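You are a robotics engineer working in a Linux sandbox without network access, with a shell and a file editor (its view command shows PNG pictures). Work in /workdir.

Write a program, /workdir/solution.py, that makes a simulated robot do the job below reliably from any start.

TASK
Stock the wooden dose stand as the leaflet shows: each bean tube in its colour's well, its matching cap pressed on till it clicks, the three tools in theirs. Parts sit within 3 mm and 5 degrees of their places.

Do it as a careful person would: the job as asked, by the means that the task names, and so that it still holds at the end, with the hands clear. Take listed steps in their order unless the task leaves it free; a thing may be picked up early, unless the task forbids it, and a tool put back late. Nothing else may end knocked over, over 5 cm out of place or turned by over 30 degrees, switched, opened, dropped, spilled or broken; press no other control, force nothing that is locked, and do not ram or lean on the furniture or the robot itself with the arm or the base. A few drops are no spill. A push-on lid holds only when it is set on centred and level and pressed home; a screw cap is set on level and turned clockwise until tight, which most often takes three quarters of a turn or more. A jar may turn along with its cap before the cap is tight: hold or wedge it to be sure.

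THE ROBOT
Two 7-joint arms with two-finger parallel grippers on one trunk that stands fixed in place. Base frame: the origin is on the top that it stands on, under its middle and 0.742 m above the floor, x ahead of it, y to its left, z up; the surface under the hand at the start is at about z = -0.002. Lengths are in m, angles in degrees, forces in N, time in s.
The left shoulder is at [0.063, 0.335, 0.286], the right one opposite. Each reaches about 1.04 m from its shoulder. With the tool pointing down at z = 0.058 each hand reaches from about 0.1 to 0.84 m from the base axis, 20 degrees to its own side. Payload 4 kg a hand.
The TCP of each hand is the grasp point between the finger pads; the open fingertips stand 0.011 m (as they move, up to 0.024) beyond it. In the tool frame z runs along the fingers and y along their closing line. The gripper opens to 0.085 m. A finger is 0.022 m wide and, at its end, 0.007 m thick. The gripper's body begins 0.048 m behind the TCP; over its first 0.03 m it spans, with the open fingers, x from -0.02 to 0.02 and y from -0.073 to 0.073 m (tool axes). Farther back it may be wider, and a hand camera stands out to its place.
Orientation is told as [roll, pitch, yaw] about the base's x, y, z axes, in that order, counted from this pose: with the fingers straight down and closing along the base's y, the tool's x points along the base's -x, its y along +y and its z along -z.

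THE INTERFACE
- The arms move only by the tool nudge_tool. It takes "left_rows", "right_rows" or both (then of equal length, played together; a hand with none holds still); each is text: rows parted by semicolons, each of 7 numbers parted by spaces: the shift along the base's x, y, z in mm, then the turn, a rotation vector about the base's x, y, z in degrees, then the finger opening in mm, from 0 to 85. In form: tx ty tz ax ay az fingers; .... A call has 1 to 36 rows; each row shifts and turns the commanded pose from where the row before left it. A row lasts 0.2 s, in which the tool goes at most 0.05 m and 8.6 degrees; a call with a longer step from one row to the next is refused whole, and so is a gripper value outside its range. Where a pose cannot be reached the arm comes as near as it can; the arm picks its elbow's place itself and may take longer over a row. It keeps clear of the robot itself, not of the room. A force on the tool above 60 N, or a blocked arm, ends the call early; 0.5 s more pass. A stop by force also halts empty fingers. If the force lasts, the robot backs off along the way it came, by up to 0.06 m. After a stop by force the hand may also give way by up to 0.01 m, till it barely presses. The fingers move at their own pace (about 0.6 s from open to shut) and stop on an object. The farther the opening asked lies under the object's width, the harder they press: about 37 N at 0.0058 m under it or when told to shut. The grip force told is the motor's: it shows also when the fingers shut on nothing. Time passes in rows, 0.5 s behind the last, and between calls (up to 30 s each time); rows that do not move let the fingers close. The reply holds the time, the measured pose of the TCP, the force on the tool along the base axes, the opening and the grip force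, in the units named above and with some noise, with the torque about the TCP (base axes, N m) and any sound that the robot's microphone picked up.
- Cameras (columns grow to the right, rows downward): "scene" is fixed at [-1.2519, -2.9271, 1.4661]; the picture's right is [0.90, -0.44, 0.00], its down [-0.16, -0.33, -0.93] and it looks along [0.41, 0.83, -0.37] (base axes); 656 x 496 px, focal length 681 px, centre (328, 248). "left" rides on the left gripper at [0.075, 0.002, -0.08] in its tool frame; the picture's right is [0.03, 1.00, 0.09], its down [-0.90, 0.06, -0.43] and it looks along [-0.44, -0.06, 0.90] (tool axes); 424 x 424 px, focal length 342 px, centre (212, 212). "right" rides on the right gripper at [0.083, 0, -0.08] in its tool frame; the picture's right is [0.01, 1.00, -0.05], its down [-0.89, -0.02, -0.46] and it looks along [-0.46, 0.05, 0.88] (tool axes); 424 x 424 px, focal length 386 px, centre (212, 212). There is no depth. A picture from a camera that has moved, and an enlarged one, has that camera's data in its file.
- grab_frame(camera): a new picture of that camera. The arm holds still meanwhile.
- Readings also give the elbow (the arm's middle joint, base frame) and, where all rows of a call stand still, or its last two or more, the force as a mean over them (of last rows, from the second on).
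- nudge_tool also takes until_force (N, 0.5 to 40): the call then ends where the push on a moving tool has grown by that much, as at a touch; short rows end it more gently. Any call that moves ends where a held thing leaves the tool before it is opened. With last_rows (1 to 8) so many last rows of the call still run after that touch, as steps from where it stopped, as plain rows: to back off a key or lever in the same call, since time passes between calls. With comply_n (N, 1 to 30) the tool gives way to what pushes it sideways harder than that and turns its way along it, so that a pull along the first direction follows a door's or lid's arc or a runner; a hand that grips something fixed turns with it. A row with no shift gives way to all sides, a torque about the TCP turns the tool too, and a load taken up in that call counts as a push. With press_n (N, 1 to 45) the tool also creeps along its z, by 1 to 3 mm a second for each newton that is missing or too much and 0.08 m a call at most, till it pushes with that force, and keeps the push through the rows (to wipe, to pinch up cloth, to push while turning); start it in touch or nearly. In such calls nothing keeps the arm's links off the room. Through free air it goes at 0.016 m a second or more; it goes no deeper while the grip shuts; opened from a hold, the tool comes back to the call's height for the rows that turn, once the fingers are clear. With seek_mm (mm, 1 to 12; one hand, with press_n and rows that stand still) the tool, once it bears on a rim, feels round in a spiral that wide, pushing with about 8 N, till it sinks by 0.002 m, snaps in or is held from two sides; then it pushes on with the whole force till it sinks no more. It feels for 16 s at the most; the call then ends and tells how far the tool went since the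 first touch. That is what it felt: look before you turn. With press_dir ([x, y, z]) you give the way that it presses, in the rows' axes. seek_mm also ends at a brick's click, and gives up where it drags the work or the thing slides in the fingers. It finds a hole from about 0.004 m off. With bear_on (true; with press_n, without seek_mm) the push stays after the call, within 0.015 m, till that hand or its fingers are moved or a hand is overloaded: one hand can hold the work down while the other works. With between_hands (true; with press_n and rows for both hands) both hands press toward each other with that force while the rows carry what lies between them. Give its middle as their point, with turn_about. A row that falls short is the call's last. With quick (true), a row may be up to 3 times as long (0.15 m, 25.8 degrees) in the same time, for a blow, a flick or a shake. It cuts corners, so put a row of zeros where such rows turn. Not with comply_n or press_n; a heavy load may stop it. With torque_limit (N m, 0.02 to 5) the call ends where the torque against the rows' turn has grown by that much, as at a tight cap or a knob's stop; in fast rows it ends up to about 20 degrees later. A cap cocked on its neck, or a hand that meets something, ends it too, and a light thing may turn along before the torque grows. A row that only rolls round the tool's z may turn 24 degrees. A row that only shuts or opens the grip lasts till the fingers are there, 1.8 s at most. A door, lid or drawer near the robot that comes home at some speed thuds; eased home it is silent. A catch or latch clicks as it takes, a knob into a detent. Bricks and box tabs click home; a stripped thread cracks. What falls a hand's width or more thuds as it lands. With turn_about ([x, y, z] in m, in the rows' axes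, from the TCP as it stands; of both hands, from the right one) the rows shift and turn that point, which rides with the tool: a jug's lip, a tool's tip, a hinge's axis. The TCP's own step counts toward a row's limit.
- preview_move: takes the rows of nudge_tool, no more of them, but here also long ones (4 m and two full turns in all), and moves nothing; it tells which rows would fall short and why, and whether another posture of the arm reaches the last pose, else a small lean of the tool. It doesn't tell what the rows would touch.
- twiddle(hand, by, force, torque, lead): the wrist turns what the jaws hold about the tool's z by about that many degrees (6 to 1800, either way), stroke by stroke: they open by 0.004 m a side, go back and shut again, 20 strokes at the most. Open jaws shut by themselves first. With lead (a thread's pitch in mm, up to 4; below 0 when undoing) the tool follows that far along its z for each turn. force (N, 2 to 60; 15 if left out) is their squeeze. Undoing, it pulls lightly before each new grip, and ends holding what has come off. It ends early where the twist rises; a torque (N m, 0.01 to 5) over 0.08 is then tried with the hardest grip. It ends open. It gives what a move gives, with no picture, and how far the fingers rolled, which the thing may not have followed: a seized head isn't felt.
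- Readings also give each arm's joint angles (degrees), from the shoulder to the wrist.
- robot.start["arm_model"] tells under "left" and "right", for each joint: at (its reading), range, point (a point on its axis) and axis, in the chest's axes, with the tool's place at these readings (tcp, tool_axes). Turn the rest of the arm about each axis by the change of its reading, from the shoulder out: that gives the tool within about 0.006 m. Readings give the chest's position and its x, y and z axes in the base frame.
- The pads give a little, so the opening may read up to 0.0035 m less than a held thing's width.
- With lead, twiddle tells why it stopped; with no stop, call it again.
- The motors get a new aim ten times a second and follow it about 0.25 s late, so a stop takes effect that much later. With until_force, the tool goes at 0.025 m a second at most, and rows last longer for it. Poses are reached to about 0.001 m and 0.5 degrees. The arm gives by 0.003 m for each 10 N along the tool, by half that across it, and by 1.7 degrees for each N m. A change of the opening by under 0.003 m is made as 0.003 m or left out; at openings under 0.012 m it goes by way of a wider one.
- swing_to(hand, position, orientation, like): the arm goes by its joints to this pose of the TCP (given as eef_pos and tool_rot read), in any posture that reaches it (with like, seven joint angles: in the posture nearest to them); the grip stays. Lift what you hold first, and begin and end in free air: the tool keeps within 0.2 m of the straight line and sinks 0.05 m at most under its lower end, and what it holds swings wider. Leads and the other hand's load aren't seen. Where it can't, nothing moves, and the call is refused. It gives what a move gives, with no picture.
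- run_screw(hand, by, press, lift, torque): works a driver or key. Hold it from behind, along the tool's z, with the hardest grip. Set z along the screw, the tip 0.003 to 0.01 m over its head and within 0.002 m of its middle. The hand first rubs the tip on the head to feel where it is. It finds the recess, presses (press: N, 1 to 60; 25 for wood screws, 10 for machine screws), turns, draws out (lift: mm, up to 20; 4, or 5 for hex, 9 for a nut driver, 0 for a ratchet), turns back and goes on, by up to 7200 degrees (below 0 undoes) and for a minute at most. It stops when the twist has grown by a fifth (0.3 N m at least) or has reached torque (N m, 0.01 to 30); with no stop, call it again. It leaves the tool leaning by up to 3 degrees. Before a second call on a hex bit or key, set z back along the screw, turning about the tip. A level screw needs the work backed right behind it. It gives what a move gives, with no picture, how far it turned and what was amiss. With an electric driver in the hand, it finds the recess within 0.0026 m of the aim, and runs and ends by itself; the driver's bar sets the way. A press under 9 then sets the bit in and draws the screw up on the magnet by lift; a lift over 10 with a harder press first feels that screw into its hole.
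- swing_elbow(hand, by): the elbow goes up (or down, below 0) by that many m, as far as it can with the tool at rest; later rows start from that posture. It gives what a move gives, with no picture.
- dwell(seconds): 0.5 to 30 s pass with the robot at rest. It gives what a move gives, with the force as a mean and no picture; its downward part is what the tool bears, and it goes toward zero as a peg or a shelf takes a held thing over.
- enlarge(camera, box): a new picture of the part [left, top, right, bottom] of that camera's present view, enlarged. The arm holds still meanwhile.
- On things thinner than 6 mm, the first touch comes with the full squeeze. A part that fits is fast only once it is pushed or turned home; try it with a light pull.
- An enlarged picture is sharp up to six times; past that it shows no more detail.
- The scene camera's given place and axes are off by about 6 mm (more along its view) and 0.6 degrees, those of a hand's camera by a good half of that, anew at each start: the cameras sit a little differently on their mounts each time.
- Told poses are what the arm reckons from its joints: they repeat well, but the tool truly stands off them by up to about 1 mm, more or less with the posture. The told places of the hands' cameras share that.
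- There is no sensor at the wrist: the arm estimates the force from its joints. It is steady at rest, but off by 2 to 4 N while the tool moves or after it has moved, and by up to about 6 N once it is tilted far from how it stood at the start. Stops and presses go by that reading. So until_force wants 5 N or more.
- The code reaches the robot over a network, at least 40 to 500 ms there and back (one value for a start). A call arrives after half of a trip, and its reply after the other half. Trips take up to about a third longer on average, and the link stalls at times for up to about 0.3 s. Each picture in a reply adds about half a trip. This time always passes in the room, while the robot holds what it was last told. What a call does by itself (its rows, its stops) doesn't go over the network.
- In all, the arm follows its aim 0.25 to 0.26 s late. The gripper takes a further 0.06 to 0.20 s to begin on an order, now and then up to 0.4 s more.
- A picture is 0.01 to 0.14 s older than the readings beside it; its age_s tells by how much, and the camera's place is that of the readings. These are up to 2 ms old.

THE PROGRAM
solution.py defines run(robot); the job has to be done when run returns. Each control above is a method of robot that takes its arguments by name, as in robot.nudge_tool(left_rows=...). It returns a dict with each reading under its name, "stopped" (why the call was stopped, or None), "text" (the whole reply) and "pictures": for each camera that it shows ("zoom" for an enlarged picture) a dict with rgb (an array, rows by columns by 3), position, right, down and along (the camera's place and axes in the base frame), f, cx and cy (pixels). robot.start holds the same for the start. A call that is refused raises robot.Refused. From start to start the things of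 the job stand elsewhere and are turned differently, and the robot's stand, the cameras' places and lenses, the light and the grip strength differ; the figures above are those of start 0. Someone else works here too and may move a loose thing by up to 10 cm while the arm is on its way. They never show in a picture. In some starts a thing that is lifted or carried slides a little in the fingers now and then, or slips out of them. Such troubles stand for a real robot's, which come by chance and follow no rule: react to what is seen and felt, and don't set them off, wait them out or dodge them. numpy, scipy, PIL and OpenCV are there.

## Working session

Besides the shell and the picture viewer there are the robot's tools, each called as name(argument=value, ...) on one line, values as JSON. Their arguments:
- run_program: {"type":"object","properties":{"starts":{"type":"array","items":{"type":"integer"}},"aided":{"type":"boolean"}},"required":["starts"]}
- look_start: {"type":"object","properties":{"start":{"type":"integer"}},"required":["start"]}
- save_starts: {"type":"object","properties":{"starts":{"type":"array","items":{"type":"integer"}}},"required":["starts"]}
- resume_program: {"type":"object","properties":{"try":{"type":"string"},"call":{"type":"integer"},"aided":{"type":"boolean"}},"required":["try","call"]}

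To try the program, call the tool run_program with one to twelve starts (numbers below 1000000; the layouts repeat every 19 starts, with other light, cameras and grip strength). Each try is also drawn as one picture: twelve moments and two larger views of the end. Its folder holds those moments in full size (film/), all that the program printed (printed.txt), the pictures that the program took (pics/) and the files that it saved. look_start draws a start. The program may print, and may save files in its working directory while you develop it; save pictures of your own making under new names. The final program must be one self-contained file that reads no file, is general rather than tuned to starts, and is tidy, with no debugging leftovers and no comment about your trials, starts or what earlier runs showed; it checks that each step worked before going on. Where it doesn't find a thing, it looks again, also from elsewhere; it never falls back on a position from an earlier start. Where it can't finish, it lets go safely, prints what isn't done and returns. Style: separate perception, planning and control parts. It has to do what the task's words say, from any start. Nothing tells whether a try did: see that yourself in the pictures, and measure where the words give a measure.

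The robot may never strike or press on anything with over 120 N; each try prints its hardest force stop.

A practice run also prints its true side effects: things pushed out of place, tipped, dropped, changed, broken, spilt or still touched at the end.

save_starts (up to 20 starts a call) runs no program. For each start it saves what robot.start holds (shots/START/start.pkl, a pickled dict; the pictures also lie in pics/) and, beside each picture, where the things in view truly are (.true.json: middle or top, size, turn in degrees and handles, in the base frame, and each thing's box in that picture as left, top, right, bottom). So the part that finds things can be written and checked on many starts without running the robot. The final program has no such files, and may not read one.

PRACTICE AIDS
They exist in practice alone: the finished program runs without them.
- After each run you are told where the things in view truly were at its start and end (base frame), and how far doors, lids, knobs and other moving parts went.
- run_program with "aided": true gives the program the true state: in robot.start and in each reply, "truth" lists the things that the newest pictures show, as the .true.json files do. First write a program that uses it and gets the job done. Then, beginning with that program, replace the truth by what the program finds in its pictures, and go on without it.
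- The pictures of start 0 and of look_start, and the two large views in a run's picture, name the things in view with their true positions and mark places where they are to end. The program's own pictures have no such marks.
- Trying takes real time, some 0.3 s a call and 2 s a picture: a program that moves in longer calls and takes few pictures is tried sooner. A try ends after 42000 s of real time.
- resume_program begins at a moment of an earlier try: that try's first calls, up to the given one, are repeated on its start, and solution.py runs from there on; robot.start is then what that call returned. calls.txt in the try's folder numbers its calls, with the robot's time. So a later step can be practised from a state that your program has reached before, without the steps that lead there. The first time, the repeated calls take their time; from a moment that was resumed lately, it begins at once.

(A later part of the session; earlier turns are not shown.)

View /workdir/dev/m0.png

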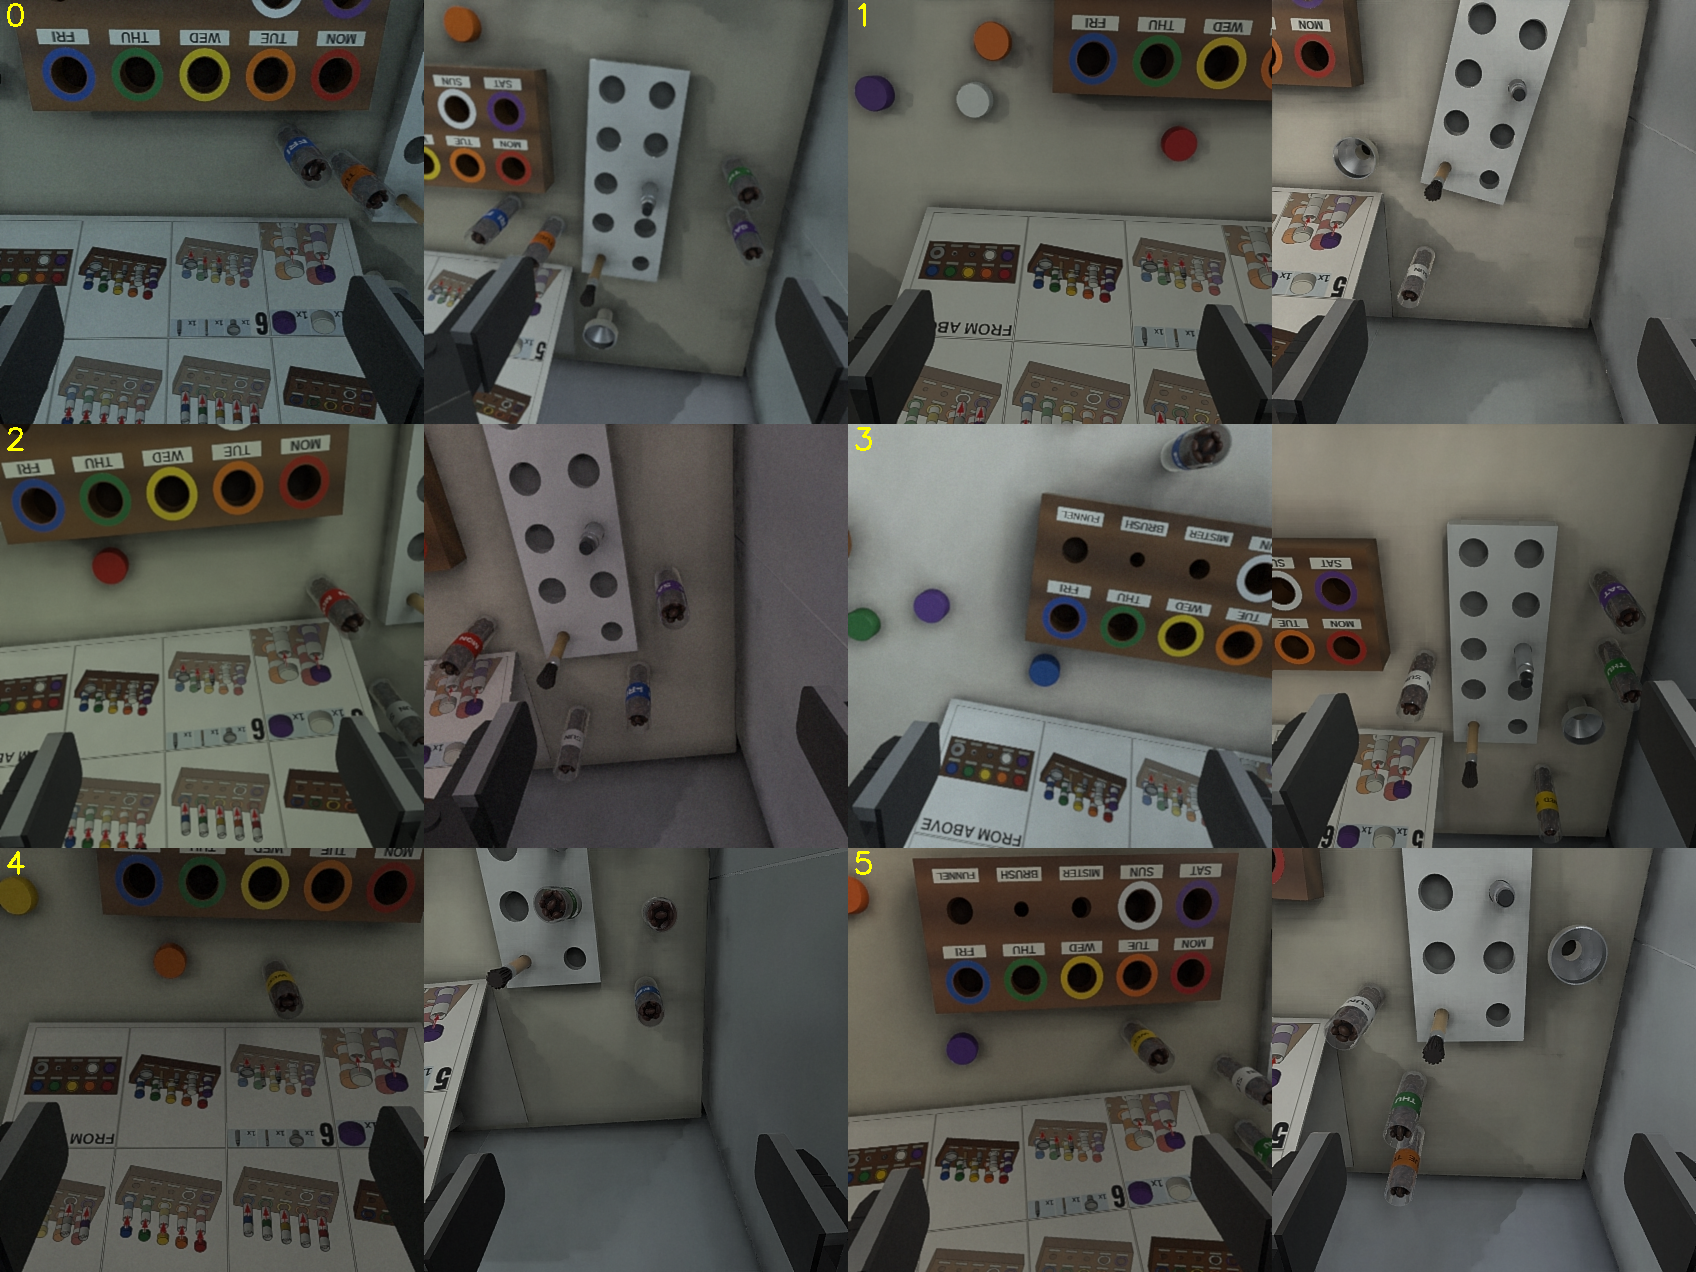

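View /workdir/dev/m1.png

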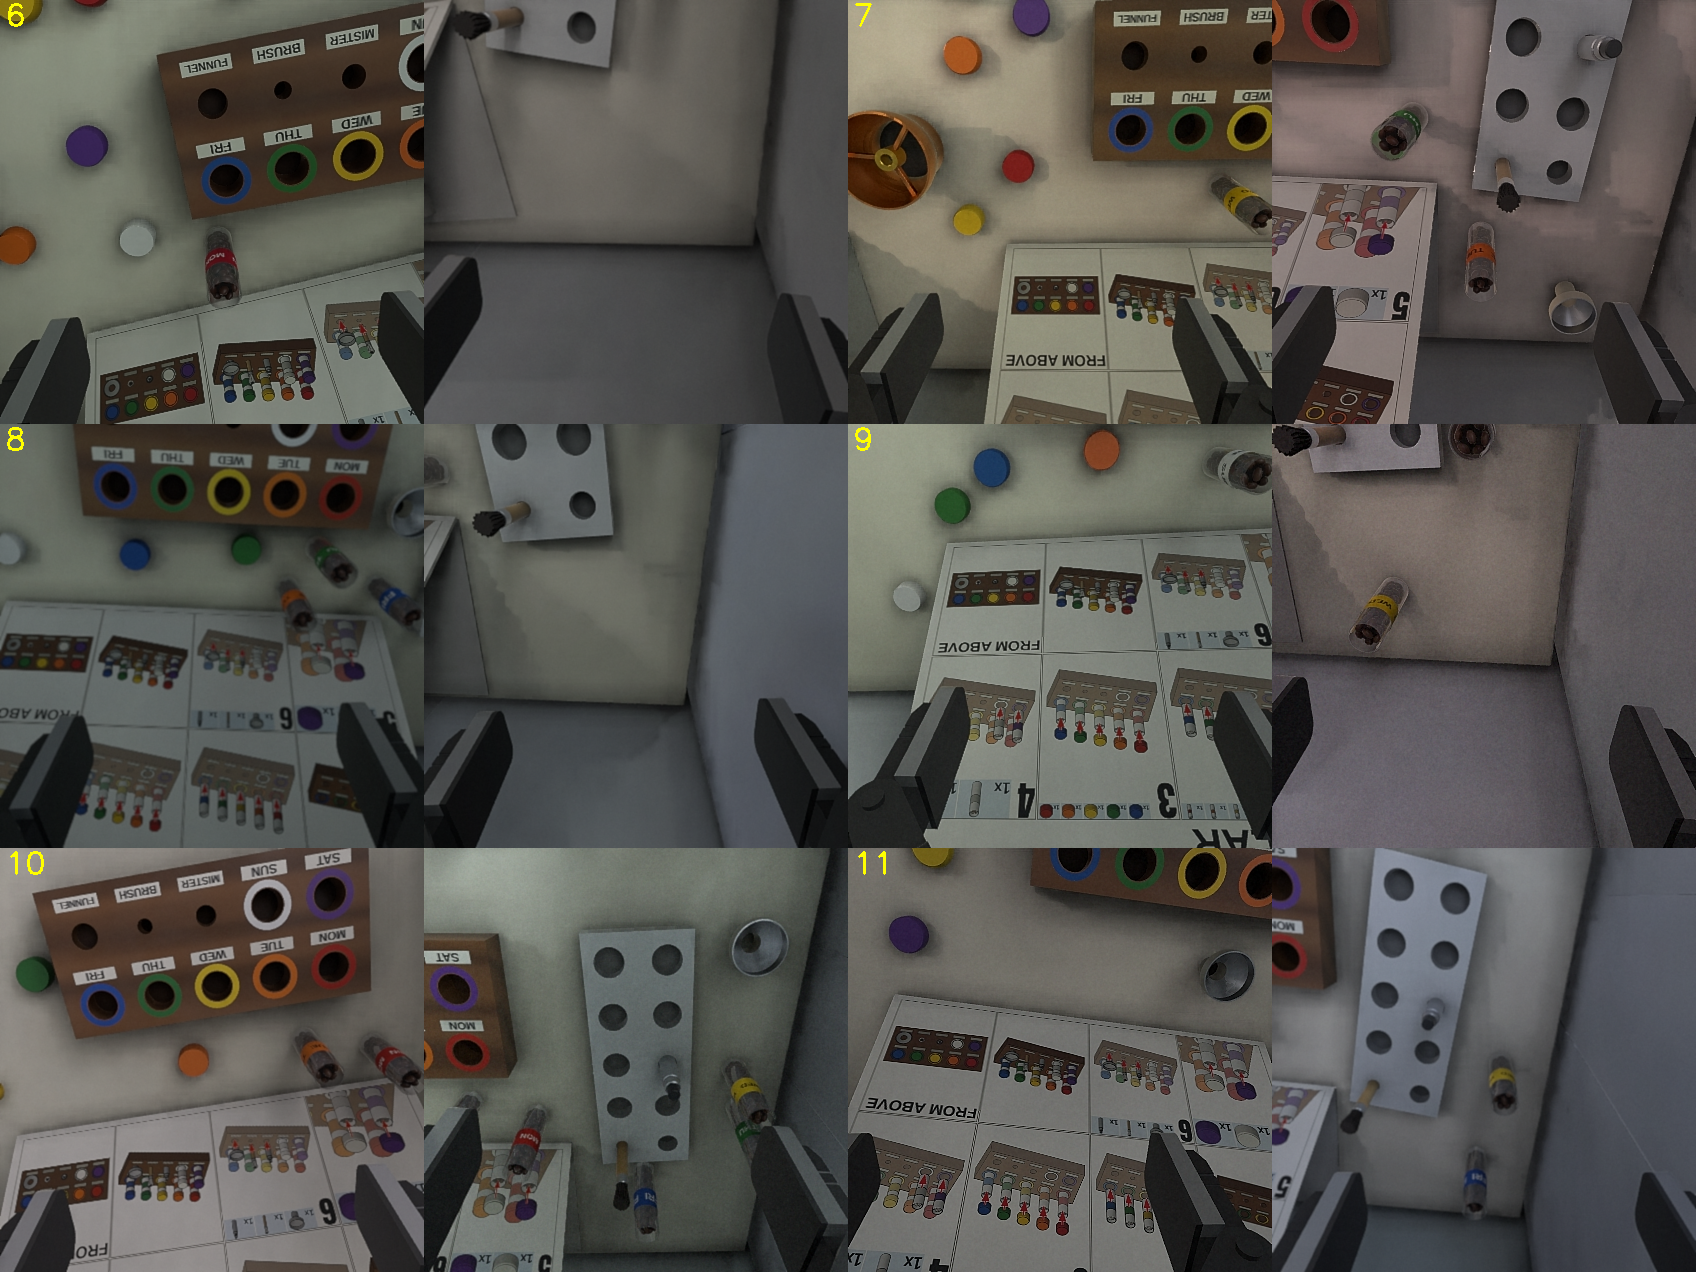

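View /workdir/dev/m2.png

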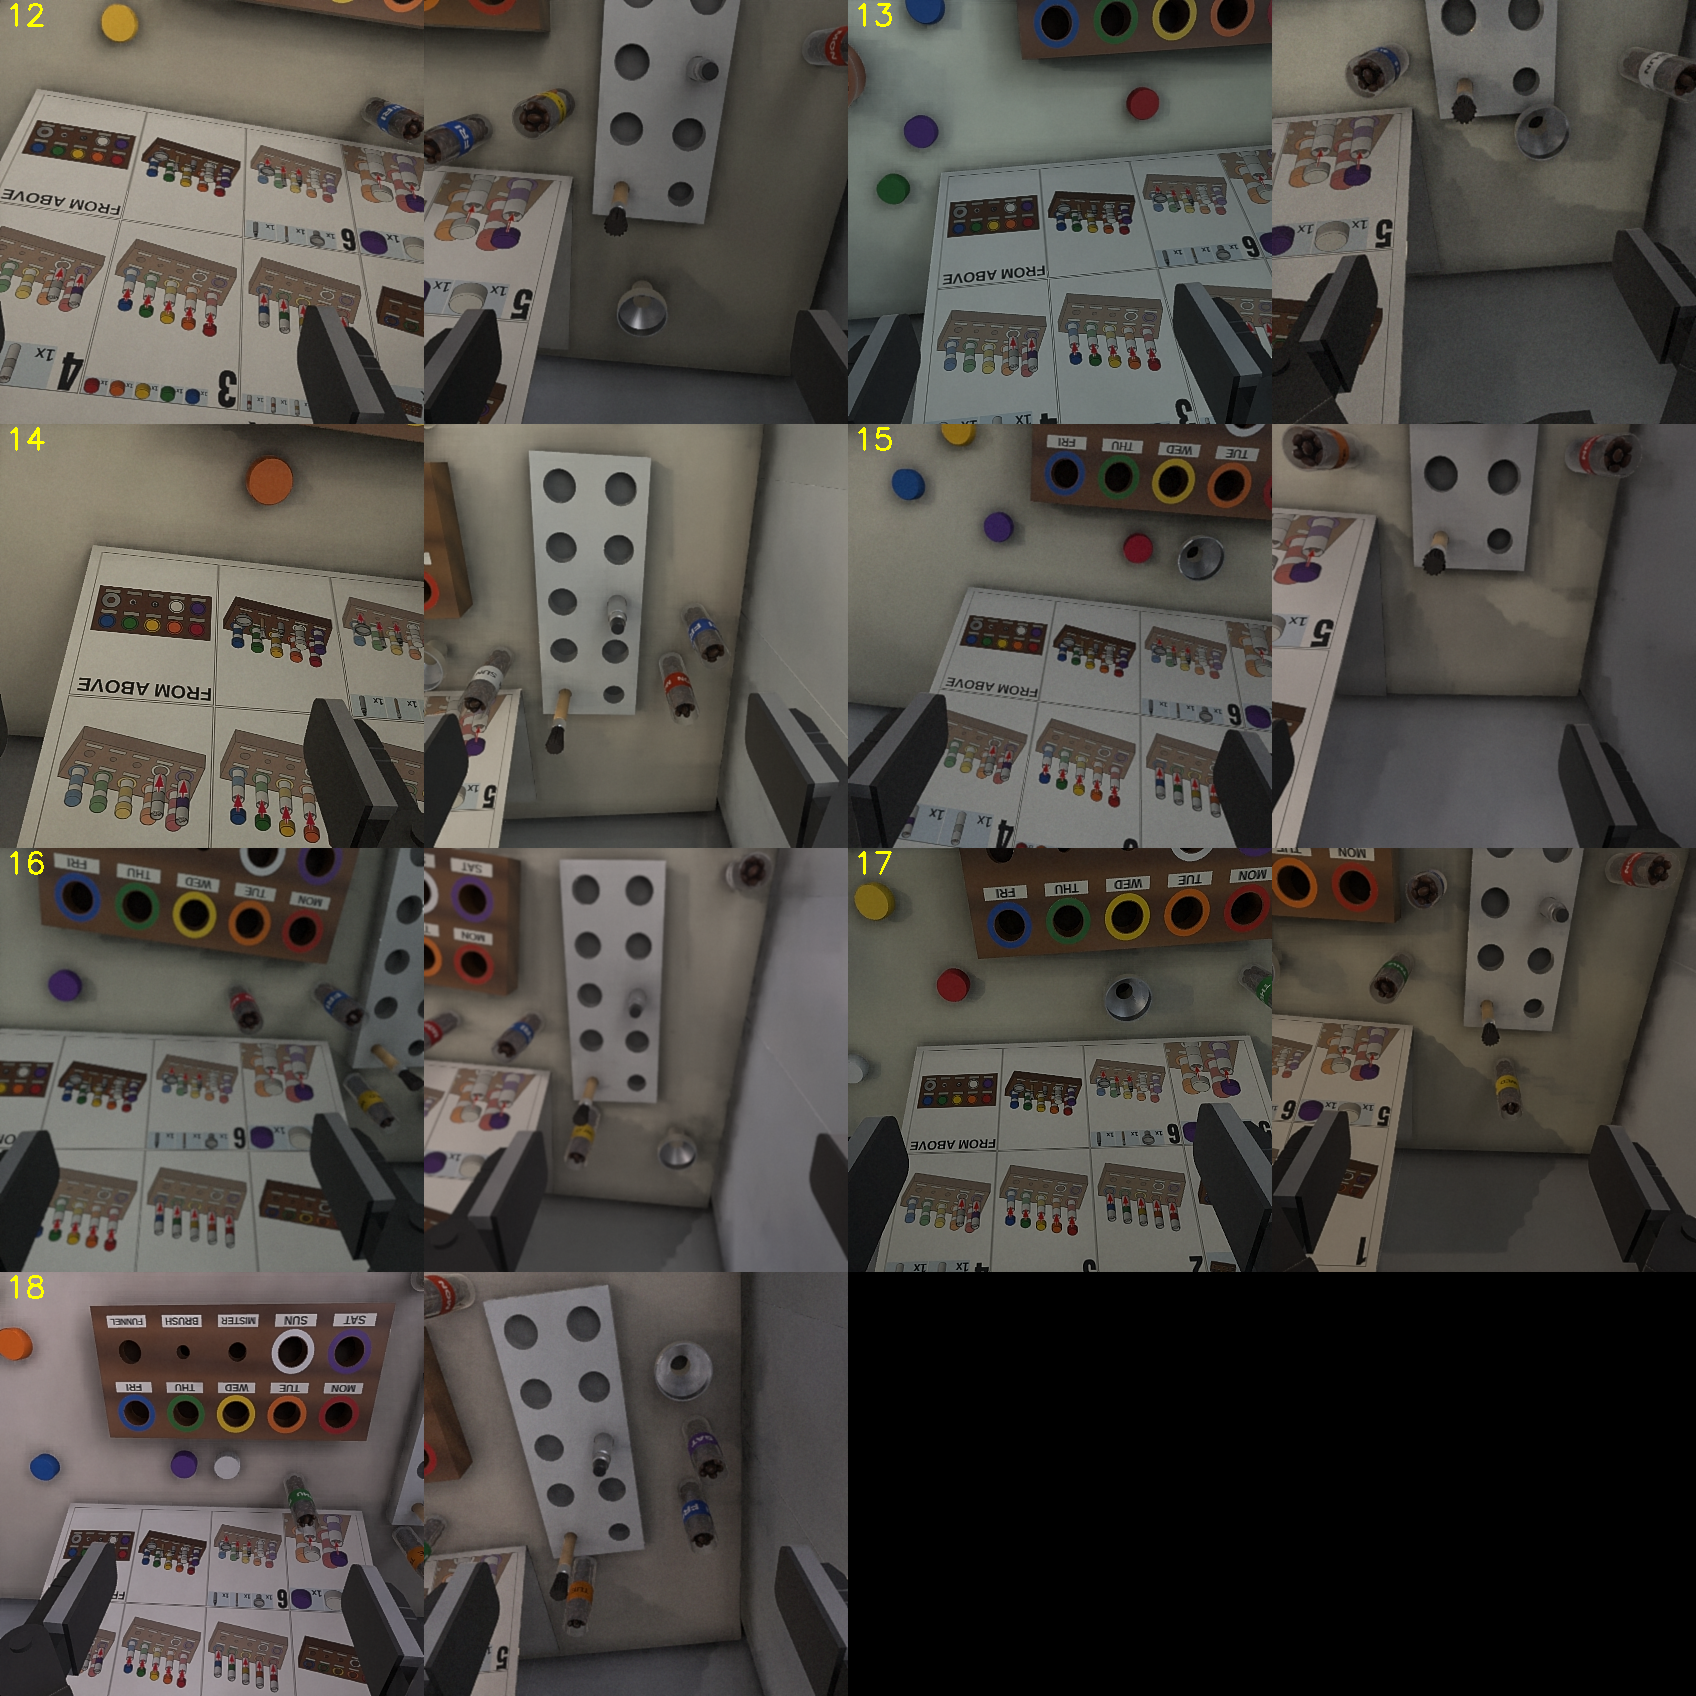

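```bash
cd /workdir; cat > dev/lib0.py <<'E'
import numpy as np, pickle, time, os
from scipy.spatial.transform import Rotation as Rot
R0=np.diag([-1.,1,-1])
def rpy(r,p,y): return Rot.from_euler('xyz',[r,p,y],degrees=True)
class B:
    def __init__(s,robot):
        s.r=robot; s.last=robot.start; s.w={'left':85,'right':85}; s.pics=[]
    def pos(s,h): return np.array(s.last[h+'_eef_pos'])
    def rot(s,h): return rpy(*s.last[h+'_tool_rot'])
    def rows(s,h,p=None,r=None,w=None,v=45,av=8,tail=0):
        d=np.zeros(3) if p is None else (np.array(p)-s.pos(h))*1000
        a=np.zeros(3) if r is None else (rpy(*r)*s.rot(h).inv()).as_rotvec(degrees=True)
        if w is not None: s.w[h]=w
        n=int(max(1,np.ceil(np.linalg.norm(d)/v),np.ceil(np.linalg.norm(a)/av)))
        return ';'.join([' '.join('%.3f'%x for x in [*(d/n),*(a/n),s.w[h]])]*n+['0 0 0 0 0 0 %.2f'%s.w[h]]*tail)
    def go(s,h,p=None,r=None,w=None,v=45,av=8,tail=0,verbose=False,**k):
        rows=s.rows(h,p,r,w,v,av,tail)
        t=time.time()
        s.last=s.r.nudge_tool(**{h+'_rows':rows},**k)
        s.show(h,verbose,'go %s %s %s'%(h,None if p is None else np.round(p,4),r))
        return s.last
    def show(s,h,verbose=False,msg=''):
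        L=s.last
        print(msg,'->',L['time_s'],L[h+'_eef_pos'],L[h+'_tool_rot'],'F',L[h+'_contact_force'],'w',L[h+'_width'],L[h+'_grip_force'],L[h+'_joint angles'],L['stopped'],list(L['pictures']))
        extra=[l for l in L['text'].split('\n') if not l.startswith(('left_','right_','chest','time_s'))]
        if extra: print('   ',extra)
        if verbose: print(L['text'], list(L))
    def snap(s,c,box=None):
        o=s.r.grab_frame(camera=c) if box is None else s.r.enlarge(camera=c,box=box)
        p=dict(list(o['pictures'].values())[0]); p['read']={k:v for k,v in o.items() if k!='pictures'}; p['cam']=c
        s.pics.append(p); return p
    def save(s): pickle.dump(s.pics,open('pics.pkl','wb'))
E
cat dev/lib0.py > solution.py; cat >> solution.py <<'E'
def run(robot):
    b=B(robot)
    print(os.getcwd(), os.listdir('.'), os.cpu_count())
    b.go('right',[0.40,-0.06,0.36],[0,-20,0],verbose=True)
    t=time.time()
    p=b.snap('right'); print(time.time()-t, p['read']['text'])
    for box in ([0,110,212,322],[212,110,424,322],[106,110,318,322]):
        t=time.time()
        p=b.snap('right',box); print(time.time()-t,p['rgb'].shape,p['f'],p['cx'],p['cy'])
    p=b.snap('scene',[230,100,530,400]); print(p['rgb'].shape)
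    p=b.snap('scene',[290,200,430,320]); print(p['rgb'].shape)
    b.go('right',[0.25,-0.15,0.45],[0,26,0])
    b.snap('right')
    b.go('left',[0.3,0.25,0.5],[0,26,0])
    b.snap('left')
    print(b.pics[-1]['read'].get('truth'))
    b.save()
E
```

```text
(no output)
```

run_program(starts=[0], aided=true)

```text
start 0: the program ran to its end; ended at 5 s after 11 calls; force stops 0; side effects: none; picture: runs/003_start0/film.png
truly, at the start (base frame, m): bean tube middle [0.084, 0.156, 0.049], turned -40.0 degrees; bean tube middle [0.433, 0.103, 0.049], turned -127.0 degrees; bean tube middle [0.144, 0.103, 0.049], turned -107.0 degrees; bean tube middle [0.337, 0.326, 0.049], turned -142.0 degrees; bean tube middle [0.407, 0.047, 0.049], turned 66.0 degrees; bean tube middle [0.401, 0.341, 0.049], turned -41.0 degrees; bean tube middle [0.15, 0.225, 0.049], turned -94.0 degrees; bean mister middle [0.366, 0.229, 0.044], turned -144.0 degrees; grinder brush middle [0.469, 0.169, 0.057], turned -82.0 degrees; dosing funnel middle [0.586, 0.17, 0.022], turned -14.0 degrees; tube cap middle [0.198, 0.021, 0.007], turned -38.0 degrees; tube cap middle [0.287, -0.25, 0.007], turned 60.0 degrees; tube cap middle [0.348, -0.235, 0.007], turned 13.0 degrees; tube cap middle [0.091, -0.079, 0.007], turned 115.0 degrees; tube cap middle [0.288, -0.322, 0.007], turned -112.0 degrees; dose stand middle [0.305, -0.037, 0.019], turned -90.0 degrees
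truly, at the end (base frame, m): bean tube middle [0.084, 0.156, 0.049], turned -40.0 degrees; bean tube middle [0.433, 0.103, 0.049], turned -127.0 degrees; bean tube middle [0.144, 0.103, 0.049], turned -107.0 degrees; bean tube middle [0.337, 0.326, 0.049], turned -142.0 degrees; bean tube middle [0.407, 0.047, 0.049], turned 66.0 degrees; bean tube middle [0.401, 0.341, 0.049], turned -41.0 degrees; bean tube middle [0.15, 0.225, 0.049], turned -94.0 degrees; bean mister middle [0.366, 0.229, 0.044], turned -144.0 degrees; grinder brush middle [0.469, 0.169, 0.057], turned -82.0 degrees; dosing funnel middle [0.586, 0.17, 0.022], turned -14.0 degrees; tube cap middle [0.363, -0.341, 0.007], turned -143.0 degrees; tube cap middle [0.198, 0.021, 0.007], turned -38.0 degrees; tube cap middle [0.178, -0.078, 0.007], turned -97.0 degrees; tube cap middle [0.287, -0.25, 0.007], turned 60.0 degrees; tube cap middle [0.348, -0.235, 0.007], turned 13.0 degrees; tube cap middle [0.091, -0.079, 0.007], turned 115.0 degrees
out of reach, approached as far as the arm can: row 4 (row 4: joint 6 at its end (1 is at the shoulder); short by 0.006 m and 1.0 degrees)', "left joints allow a turn about the tool's z of: [10.0, -340.0]"]
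[{'name': 'bean tube', 'centre': [0.084, 0.156, 0.049], 'size': [0.027, 0.027, 0.101], 'yaw': -40.0, 'tilt': 0, 'foot_top_z': [-0.002, 0.099]}, {'name': 'bean tube', 'centre': [0.433, 0.103, 0.049], 'size': [0.027, 0.027, 0.101], 'yaw': -127.0, 'tilt': 0, 'foot_top_z': [-0.002, 0.099]}, {'name': 'bean tube', 'centre': [0.144, 0.103, 0.049], 'size': [0.027, 0.027, 0.101], 'yaw': -107.0, 'tilt': 0, 'foot_top_z': [-0.002, 0.099]}, {'name': 'bean tube', 'centre': [0.337, 0.326, 0.049], 'size': [0.027, 0.027, 0.101], 'yaw': -142.0, 'tilt': 0, 'foot_top_z': [-0.002, 0.099]}, {'name': 'bean tube', 'centre': [0.407, 0.047, 0.049], 'size': [0.027, 0.027, 0.101], 'yaw': 66.0, 'tilt': 0, 'foot_top_z': [-0.002, 0.099]}, {'name': 'bean tube', 'centre': [0.401, 0.341, 0.049], 'size': [0.027, 0.027, 0.101], 'yaw': -41.0, 'tilt': 0, 'foot_top_z': [-0.002, 0.099]}, {'name': 'bean tube', 'centre': [0.15, 0.225, 0.049], 'size': [0.027, 0.027, 0.101], 'yaw': -94.0, 'tilt': 0, 'foot_top_z': [-0.002, 0.099]}, {'name': 'bean mister', 'centre': [0.366, 0.229, 0.044], 'size': [0.017, 0.017, 0.08], 'yaw': -144.0, 'tilt': 0, 'foot_top_z': [0.004, 0.085]}, {'name': 'grinder brush', 'centre': [0.469, 0.169, 0.057], 'size': [0.017, 0.017, 0.106], 'yaw': -82.0, 'tilt': 0, 'foot_top_z': [0.004, 0.11]}, {'name': 'dosing funnel', 'centre': [0.586, 0.17, 0.022], 'size': [0.048, 0.048, 0.048], 'yaw': -14.0, 'tilt': 0, 'foot_top_z': [-0.002, 0.046]}, {'name': 'tube cap', 'centre': [0.363, -0.341, 0.007], 'size': [0.033, 0.033, 0.016], 'yaw': -143.0, 'tilt': 0, 'foot_top_z': [-0.002, 0.015]}, {'name': 'tube cap', 'centre': [0.198, 0.021, 0.007], 'size': [0.033, 0.033, 0.016], 'yaw': -38.0, 'tilt': 0, 'foot_top_z': [-0.002, 0.015]}, {'name': 'tube cap', 'centre': [0.178, -0.078, 0.007], 'size': [0.033, 0.033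, 0.016], 'yaw': -97.0, 'tilt': 0, 'foot_top_z': [-0.002, 0.015]}, {'name': 'tube cap', 'centre': [0.287, -0.25, 0.007], 'size': [0.033, 0.033, 0.016], 'yaw': 60.0, 'tilt': 0, 'foot_top_z': [-0.002, 0.015]}, {'name': 'tube cap', 'centre': [0.348, -0.235, 0.007], 'size': [0.033, 0.033, 0.016], 'yaw': 13.0, 'tilt': 0, 'foot_top_z': [-0.002, 0.015]}, {'name': 'tube cap', 'centre': [0.091, -0.079, 0.007], 'size': [0.033, 0.033, 0.016], 'yaw': 115.0, 'tilt': 0, 'foot_top_z': [-0.002, 0.015]}]
```

```bash
cd /workdir/runs/003_start0; ls -R . | head -60; cut -c1-600 printed.txt | grep -v "^\[{"; cat calls.txt | cut -c1-200
```

```text
.:
calls.txt
film
film.png
pics
pics.pkl
printed.txt
solution.py

./film:
00_0s.png
01_0s.png
02_0s.png
03_5s.png
04_5s.png
05_5s.png
06_5s.png
07_5s.png
08_5s.png
09_5s.png
10_5s.png
11_5s.png

./pics:
000_left.json
000_left.png
000_right.json
000_right.png
000_scene.json
000_scene.png
002_right.json
002_right.png
003_zoom.json
003_zoom.png
004_zoom.json
004_zoom.png
005_zoom.json
005_zoom.png
006_zoom.json
006_zoom.png
007_zoom.json
007_zoom.png
009_right.json
009_right.png
012_left.json
012_left.png
/workdir/runs/003_start0 ['.link', 'solution.py', 'printed.txt', 'pics'] 2
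go right [ 0.4  -0.06  0.36] [0, -20, 0] -> 1.3 [0.4002, -0.06, 0.3606] [0.0, -19.9, 0.0] F [-0.2, 1.3, 0.7] w 0.0852 0.0 [40.6, 6.9, -9.4, 92.7, 17.5, 68.3, 125.3] None []
    ["right joints allow a turn about the tool's z of: [300.0, -50.0]"]
time_s: 1.3
left_eef_pos: [0.2882, 0.2413, 0.3162]
left_tool_rot: [0.0, 0.0, 0.0]
left_contact_force: [0.1, 0.0, 0.0]
left_ft_torque: [0.0, 0.01, 0.0]
left_width: 0.0852
left_grip_force: 0.1
left_joint angles: [32.5, -8.6, 9.7, 112.6, 1.5, 75.9, 156.7]
left_elbow: [0.0111, 0.368, 0.702]
right_eef_pos: [0.4002, -0.06, 0.3606]
right_tool_rot: [0.0, -19.9, 0.0]
right_contact_force: [-0.2, 1.3, 0.7]
right_ft_torque: [-0.3, 0.11, -0.05]
right_width: 0.0852
right_grip_force: 0.0
right_joint angles: [40.6, 6.9, -9.4, 92.7, 17.5, 68.3, 125.3]
right_elbow: [0.1008, -0.3019, 0.7039]
right joints allow a turn about the tool's z of: [300.0, -50.0]
chest position: [0.0, -0.0001, 0.2858]
chest axes: [[1.0, 0.0, 0.0], [0.0, 1.0, 0.0], [0.0, 0.0, 1.0]] ['stopped', 'text', 'time_s', 'left_eef_pos', 'left_tool_rot', 'left_contact_force', 'left_ft_torque', 'left_width', 'left_grip_force', 'left_joint angles', 'left_elbow', 'right_eef_pos', 'right_tool_rot', 'right_contact_force', 'right_ft_torque', 'right_width', 'right_grip_force', 'right_joint angles', 'right_elbow', "right joints allow a turn about the tool's z of", 'chest position', 'chest axes', 'truth', 'pictures']
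0.39951348304748535 taken
0.2256031036376953 (424, 424, 3) 771.3 424.0 204.0
0.20861148834228516 (424, 424, 3) 771.3 0.0 204.0
0.25074267387390137 (424, 424, 3) 771.3 212.0 204.0
(496, 656, 3)
(496, 656, 3)
go right [ 0.25 -0.15  0.45] [0, 26, 0] -> 3.7 [0.2505, -0.1504, 0.4498] [0.0, 25.6, -0.1] F [0.5, -0.8, 0.3] w 0.0852 0.0 [25.2, 8.0, -4.2, 77.3, -13.2, 116.7, 146.7] None []
    ["right joints allow a turn about the tool's z of: [320.0, -30.0]"]
go left [0.3  0.25 0.5 ] [0, 26, 0] -> 5.1 [0.2966, 0.2478, 0.4565] [-0.1, 19.8, -0.1] F [-0.6, 0.6, -0.2] w 0.0852 0.1 [27.6, 5.1, 16.4, 77.2, -5.9, 117.2, 167.3] None []
    ['left hand out of reach, approached as far as the arm can: row 4 (row 4: joint 6 at its end (1 is at the shoulder); short by 0.006 m and 1.0 degrees)', "left joints allow a turn about the tool's z of: [10.0, -340.0]"]
1 1.3 s nudge_tool
2 1.3 s grab_frame
3 1.4 s enlarge
4 1.5 s enlarge
5 1.6 s enlarge
6 1.6 s enlarge
7 1.7 s enlarge
8 3.7 s nudge_tool
9 3.7 s grab_frame
10 5.1 s nudge_tool
11 5.1 s grab_frame
```

```bash
cd /workdir; cat > dev/sheet.py <<'E'
import sys,cv2,numpy as np,glob,os
# usage: sheet.py out cols size files...
out,cols,size=sys.argv[1],int(sys.argv[2]),int(sys.argv[3])
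ims=[]
for f in sys.argv[4:]:
    rot=f.endswith(':r'); f=f.replace(':r','')
    im=cv2.imread(f)
    if rot: im=im[::-1,::-1]
    k=size/max(im.shape[:2]); im=cv2.resize(im,None,fx=k,fy=k,interpolation=cv2.INTER_AREA if k<1 else cv2.INTER_CUBIC)
    im=np.clip(im*1.4,0,255).astype(np.uint8)
    c=np.zeros((size,size,3),np.uint8); c[:im.shape[0],:im.shape[1]]=im[:size,:size]
    cv2.putText(c,os.path.basename(f)[:-4],(3,14),0,0.5,(0,255,255),1)
    ims.append(c)
while len(ims)%cols: ims.append(ims[0]*0)
cv2.imwrite(out,np.vstack([np.hstack(ims[i:i+cols]) for i in range(0,len(ims),cols)]))
E
P=runs/003_start0/pics; python3 dev/sheet.py dev/s.png 4 480 $P/002_right.png:r $P/004_zoom.png:r $P/003_zoom.png:r $P/006_zoom.png $P/007_zoom.png $P/009_right.png $P/012_left.png
```

```text
(no output)
```

View /workdir/dev/s.png

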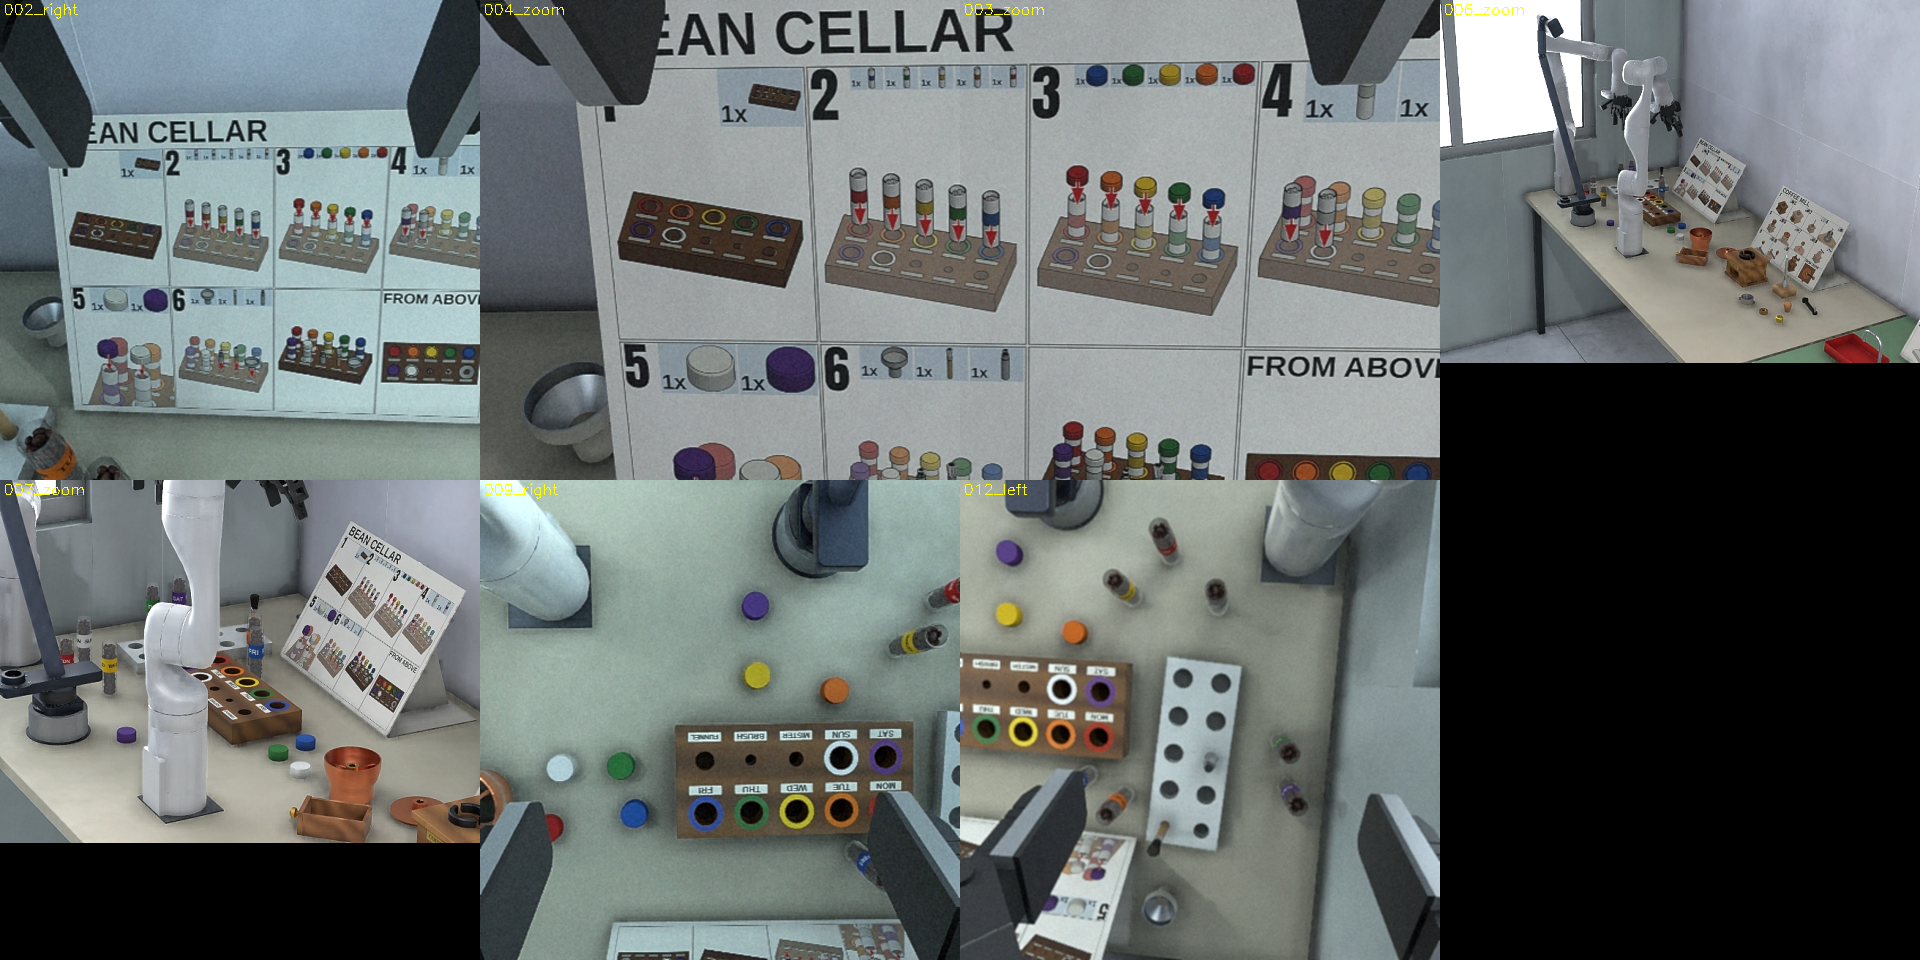

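```bash
cd /workdir; cat >> dev/lib0.py <<'E'
def proj(p,X):
    d=np.array(X)-p['position']; z=d@p['along']
    return np.array([p['cx']+p['f']*(d@p['right'])/z,p['cy']+p['f']*(d@p['down'])/z]),z
def boxat(p,X,half):
    (u,v),z=proj(p,X); h=half*p['f']/z; H,W=p['rgb'].shape[:2]
    u=np.clip(u,h,W-h); v=np.clip(v,h,H-h)
    return [int(round(x)) for x in (u-h,v-h,u+h,v+h)]
E
cat dev/lib0.py > solution.py; cat >> solution.py <<'E'
def run(robot):
    b=B(robot)
    b.go('right',[0.42,-0.13,0.25],[0,-10,0])
    p=b.snap('right')
    for y in (-0.0,-0.1,-0.2):
        b.snap('right',boxat(p,[0.52,y,0.055],0.055))
    p=robot.start['pictures']['scene']
    b.snap('scene',boxat(p,[0.0,0,0.1],0.2))
    b.go('left',[0.33,0.229,0.17],[0,-15,0])
    p=b.snap('left')
    b.snap('left',boxat(p,[0.366,0.229,0.05],0.05))
    b.snap('left',boxat(p,[0.469,0.169,0.06],0.06))
    b.snap('left',boxat(p,[0.586,0.17,0.022],0.04))
    b.snap('left',boxat(p,[0.401,0.341,0.05],0.06))
    b.go('left',[0.33,0.33,0.35],[0,0,0])
    b.go('right',[0.35,-0.1,0.25],[0,0,0])
    b.go('right',[0.35,-0.1,0.25],[0,0,-90])
    b.go('right',[0.2,-0.05,0.25],[0,-20,-170])
    b.snap('right')
    b.go('right',[0.35,-0.05,0.25],[0,0,-180])
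    b.go('right',[0.35,-0.05,0.25],[0,0,-270])
    b.go('right',[0.35,-0.03,0.13],[0,-35,-270])
    p=b.snap('right')
    b.snap('right',boxat(p,[0.366,0.229,0.05],0.05))
    b.snap('right',boxat(p,[0.407,0.047,0.05],0.06))
    b.save()
E
```

```text
(no output)
```

run_program(starts=[0], aided=true)

```text
start 0: the program ran to its end; ended at 19 s after 23 calls; force stops 0; side effects: none; picture: runs/004_start0/film.png
truly, at the start (base frame, m): bean tube middle [0.084, 0.156, 0.049], turned -40.0 degrees; bean tube middle [0.433, 0.103, 0.049], turned -127.0 degrees; bean tube middle [0.144, 0.103, 0.049], turned -107.0 degrees; bean tube middle [0.337, 0.326, 0.049], turned -142.0 degrees; bean tube middle [0.407, 0.047, 0.049], turned 66.0 degrees; bean tube middle [0.401, 0.341, 0.049], turned -41.0 degrees; bean tube middle [0.15, 0.225, 0.049], turned -94.0 degrees; bean mister middle [0.366, 0.229, 0.044], turned -144.0 degrees; grinder brush middle [0.469, 0.169, 0.057], turned -82.0 degrees; dosing funnel middle [0.586, 0.17, 0.022], turned -14.0 degrees; tube cap middle [0.198, 0.021, 0.007], turned -38.0 degrees; tube cap middle [0.287, -0.25, 0.007], turned 60.0 degrees; tube cap middle [0.348, -0.235, 0.007], turned 13.0 degrees; tube cap middle [0.091, -0.079, 0.007], turned 115.0 degrees; tube cap middle [0.288, -0.322, 0.007], turned -112.0 degrees; dose stand middle [0.305, -0.037, 0.019], turned -90.0 degrees
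truly, at the end (base frame, m): bean tube middle [0.084, 0.156, 0.049], turned -40.0 degrees; bean tube middle [0.433, 0.103, 0.049], turned -127.0 degrees; bean tube middle [0.144, 0.103, 0.049], turned -107.0 degrees; bean tube middle [0.337, 0.326, 0.049], turned -142.0 degrees; bean tube middle [0.407, 0.047, 0.049], turned 66.0 degrees; bean tube middle [0.401, 0.341, 0.049], turned -41.0 degrees; bean tube middle [0.15, 0.225, 0.049], turned -94.0 degrees; bean mister middle [0.366, 0.229, 0.044], turned -144.0 degrees; grinder brush middle [0.469, 0.169, 0.057], turned -82.0 degrees; dosing funnel middle [0.586, 0.17, 0.022], turned -14.0 degrees; tube cap middle [0.287, -0.25, 0.007], turned 60.0 degrees; tube cap middle [0.348, -0.235, 0.007], turned 13.0 degrees; tube cap middle [0.091, -0.079, 0.007], turned 115.0 degrees; tube cap middle [0.288, -0.322, 0.007], turned -112.0 degrees; dose stand middle [0.305, -0.037, 0.019], turned -90.0 degrees; leaflet middle [0.582, -0.074, 0.122], turned -92.0 degrees
go right [ 0.42 -0.13  0.25] [0, -10, 0] -> 1.1 [0.4206, -0.1305, 0.2503] [0.0, -9.7, 0.0] F [-0.9, -0.7, 0.8] w 0.0852 0.0 [27.5, 12.1, -6.2, 104.8, 8.0, 55.3, 142.4] None []
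    ["right joints allow a turn about the tool's z of: [360.0, -40.0]"]
go left [0.33  0.229 0.17 ] [0, -15, 0] -> 3.0 [0.3301, 0.2287, 0.1702] [0.2, -14.8, -0.1] F [1.0, 1.7, 1.6] w 0.0852 0.1 [32.7, 1.3, 5.1, 137.7, 14.3, 28.7, 140.7] None []
    ["left joints allow a turn about the tool's z of: [30.0, -310.0]"]
go left [0.33 0.33 0.35] [0, 0, 0] -> 5.0 [0.3298, 0.3311, 0.3499] [-0.6, -0.6, 0.0] F [-0.4, 0.4, -0.4] w 0.0852 0.1 [28.8, -7.6, 25.7, 105.0, 2.8, 81.3, 176.4] None []
    ["left joints allow a turn about the tool's z of: [0.0, -350.0]"]
go right [ 0.35 -0.1   0.25] [0, 0, 0] -> 6.0 [0.3494, -0.0993, 0.2506] [-0.1, -0.5, -0.1] F [-0.4, 0.8, 0.3] w 0.0852 0.1 [30.5, 12.2, -10.0, 104.0, 2.8, 63.7, 138.6] None []
    ["right joints allow a turn about the tool's z of: [330.0, -40.0]"]
go right [ 0.35 -0.1   0.25] [0, 0, -90] -> 8.9 [0.3515, -0.1006, 0.2489] [0.1, 0.1, -90.0] F [0.0, 0.2, -0.1] w 0.0852 0.1 [41.7, 12.0, 4.5, 104.2, -1.0, 63.7, 53.1] None []
    ["right joints allow a turn about the tool's z of: [240.0, -130.0]"]
go right [ 0.2  -0.05  0.25] [0, -20, -170] -> 11.7 [0.1991, -0.0508, 0.2496] [-0.1, -19.7, -169.8] F [0.3, -0.3, 1.1] w 0.0852 0.0 [57.5, 14.7, 8.6, 104.3, -14.8, 77.3, -33.3] None []
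    ["right joints allow a turn about the tool's z of: [150.0, -220.0]"]
go right [ 0.35 -0.05  0.25] [0, 0, -180] -> 13.3 [0.3507, -0.0501, 0.2496] [0.4, -0.3, -179.9] F [0.0, -0.7, -0.4] w 0.0852 0.1 [56.4, 16.6, 16.4, 98.4, -5.0, 66.2, -38.5] None []
    ["right joints allow a turn about the tool's z of: [200.0, -230.0]"]
go right [ 0.35 -0.05  0.25] [0, 0, -270] -> 16.2 [0.3494, -0.0498, 0.2504] [-0.2, 0.1, 89.7] F [-0.1, -0.5, -0.7] w 0.0852 0.0 [69.7, 17.3, 33.6, 99.4, -10.1, 66.3, -123.4] None []
    ["right joints allow a turn about the tool's z of: [110.0, -320.0]"]
go right [ 0.35 -0.03  0.13] [0, -35, -270] -> 18.3 [0.3493, -0.0298, 0.1297] [-0.3, -34.9, 90.2] F [-3.3, 0.4, -0.2] w 0.0852 0.2 [20.6, 25.1, -3.1, 129.4, -73.4, 31.8, -46.6] None []
    ["right joints allow a turn about the tool's z of: [130.0, -360.0]"]
```

```bash
cd /workdir; P=runs/004_start0/pics; python3 dev/sheet.py dev/s.png 5 400 $(ls $P/*.png | grep -v 000_ | sed 's/$/:r/')
```

```text
(no output)
```

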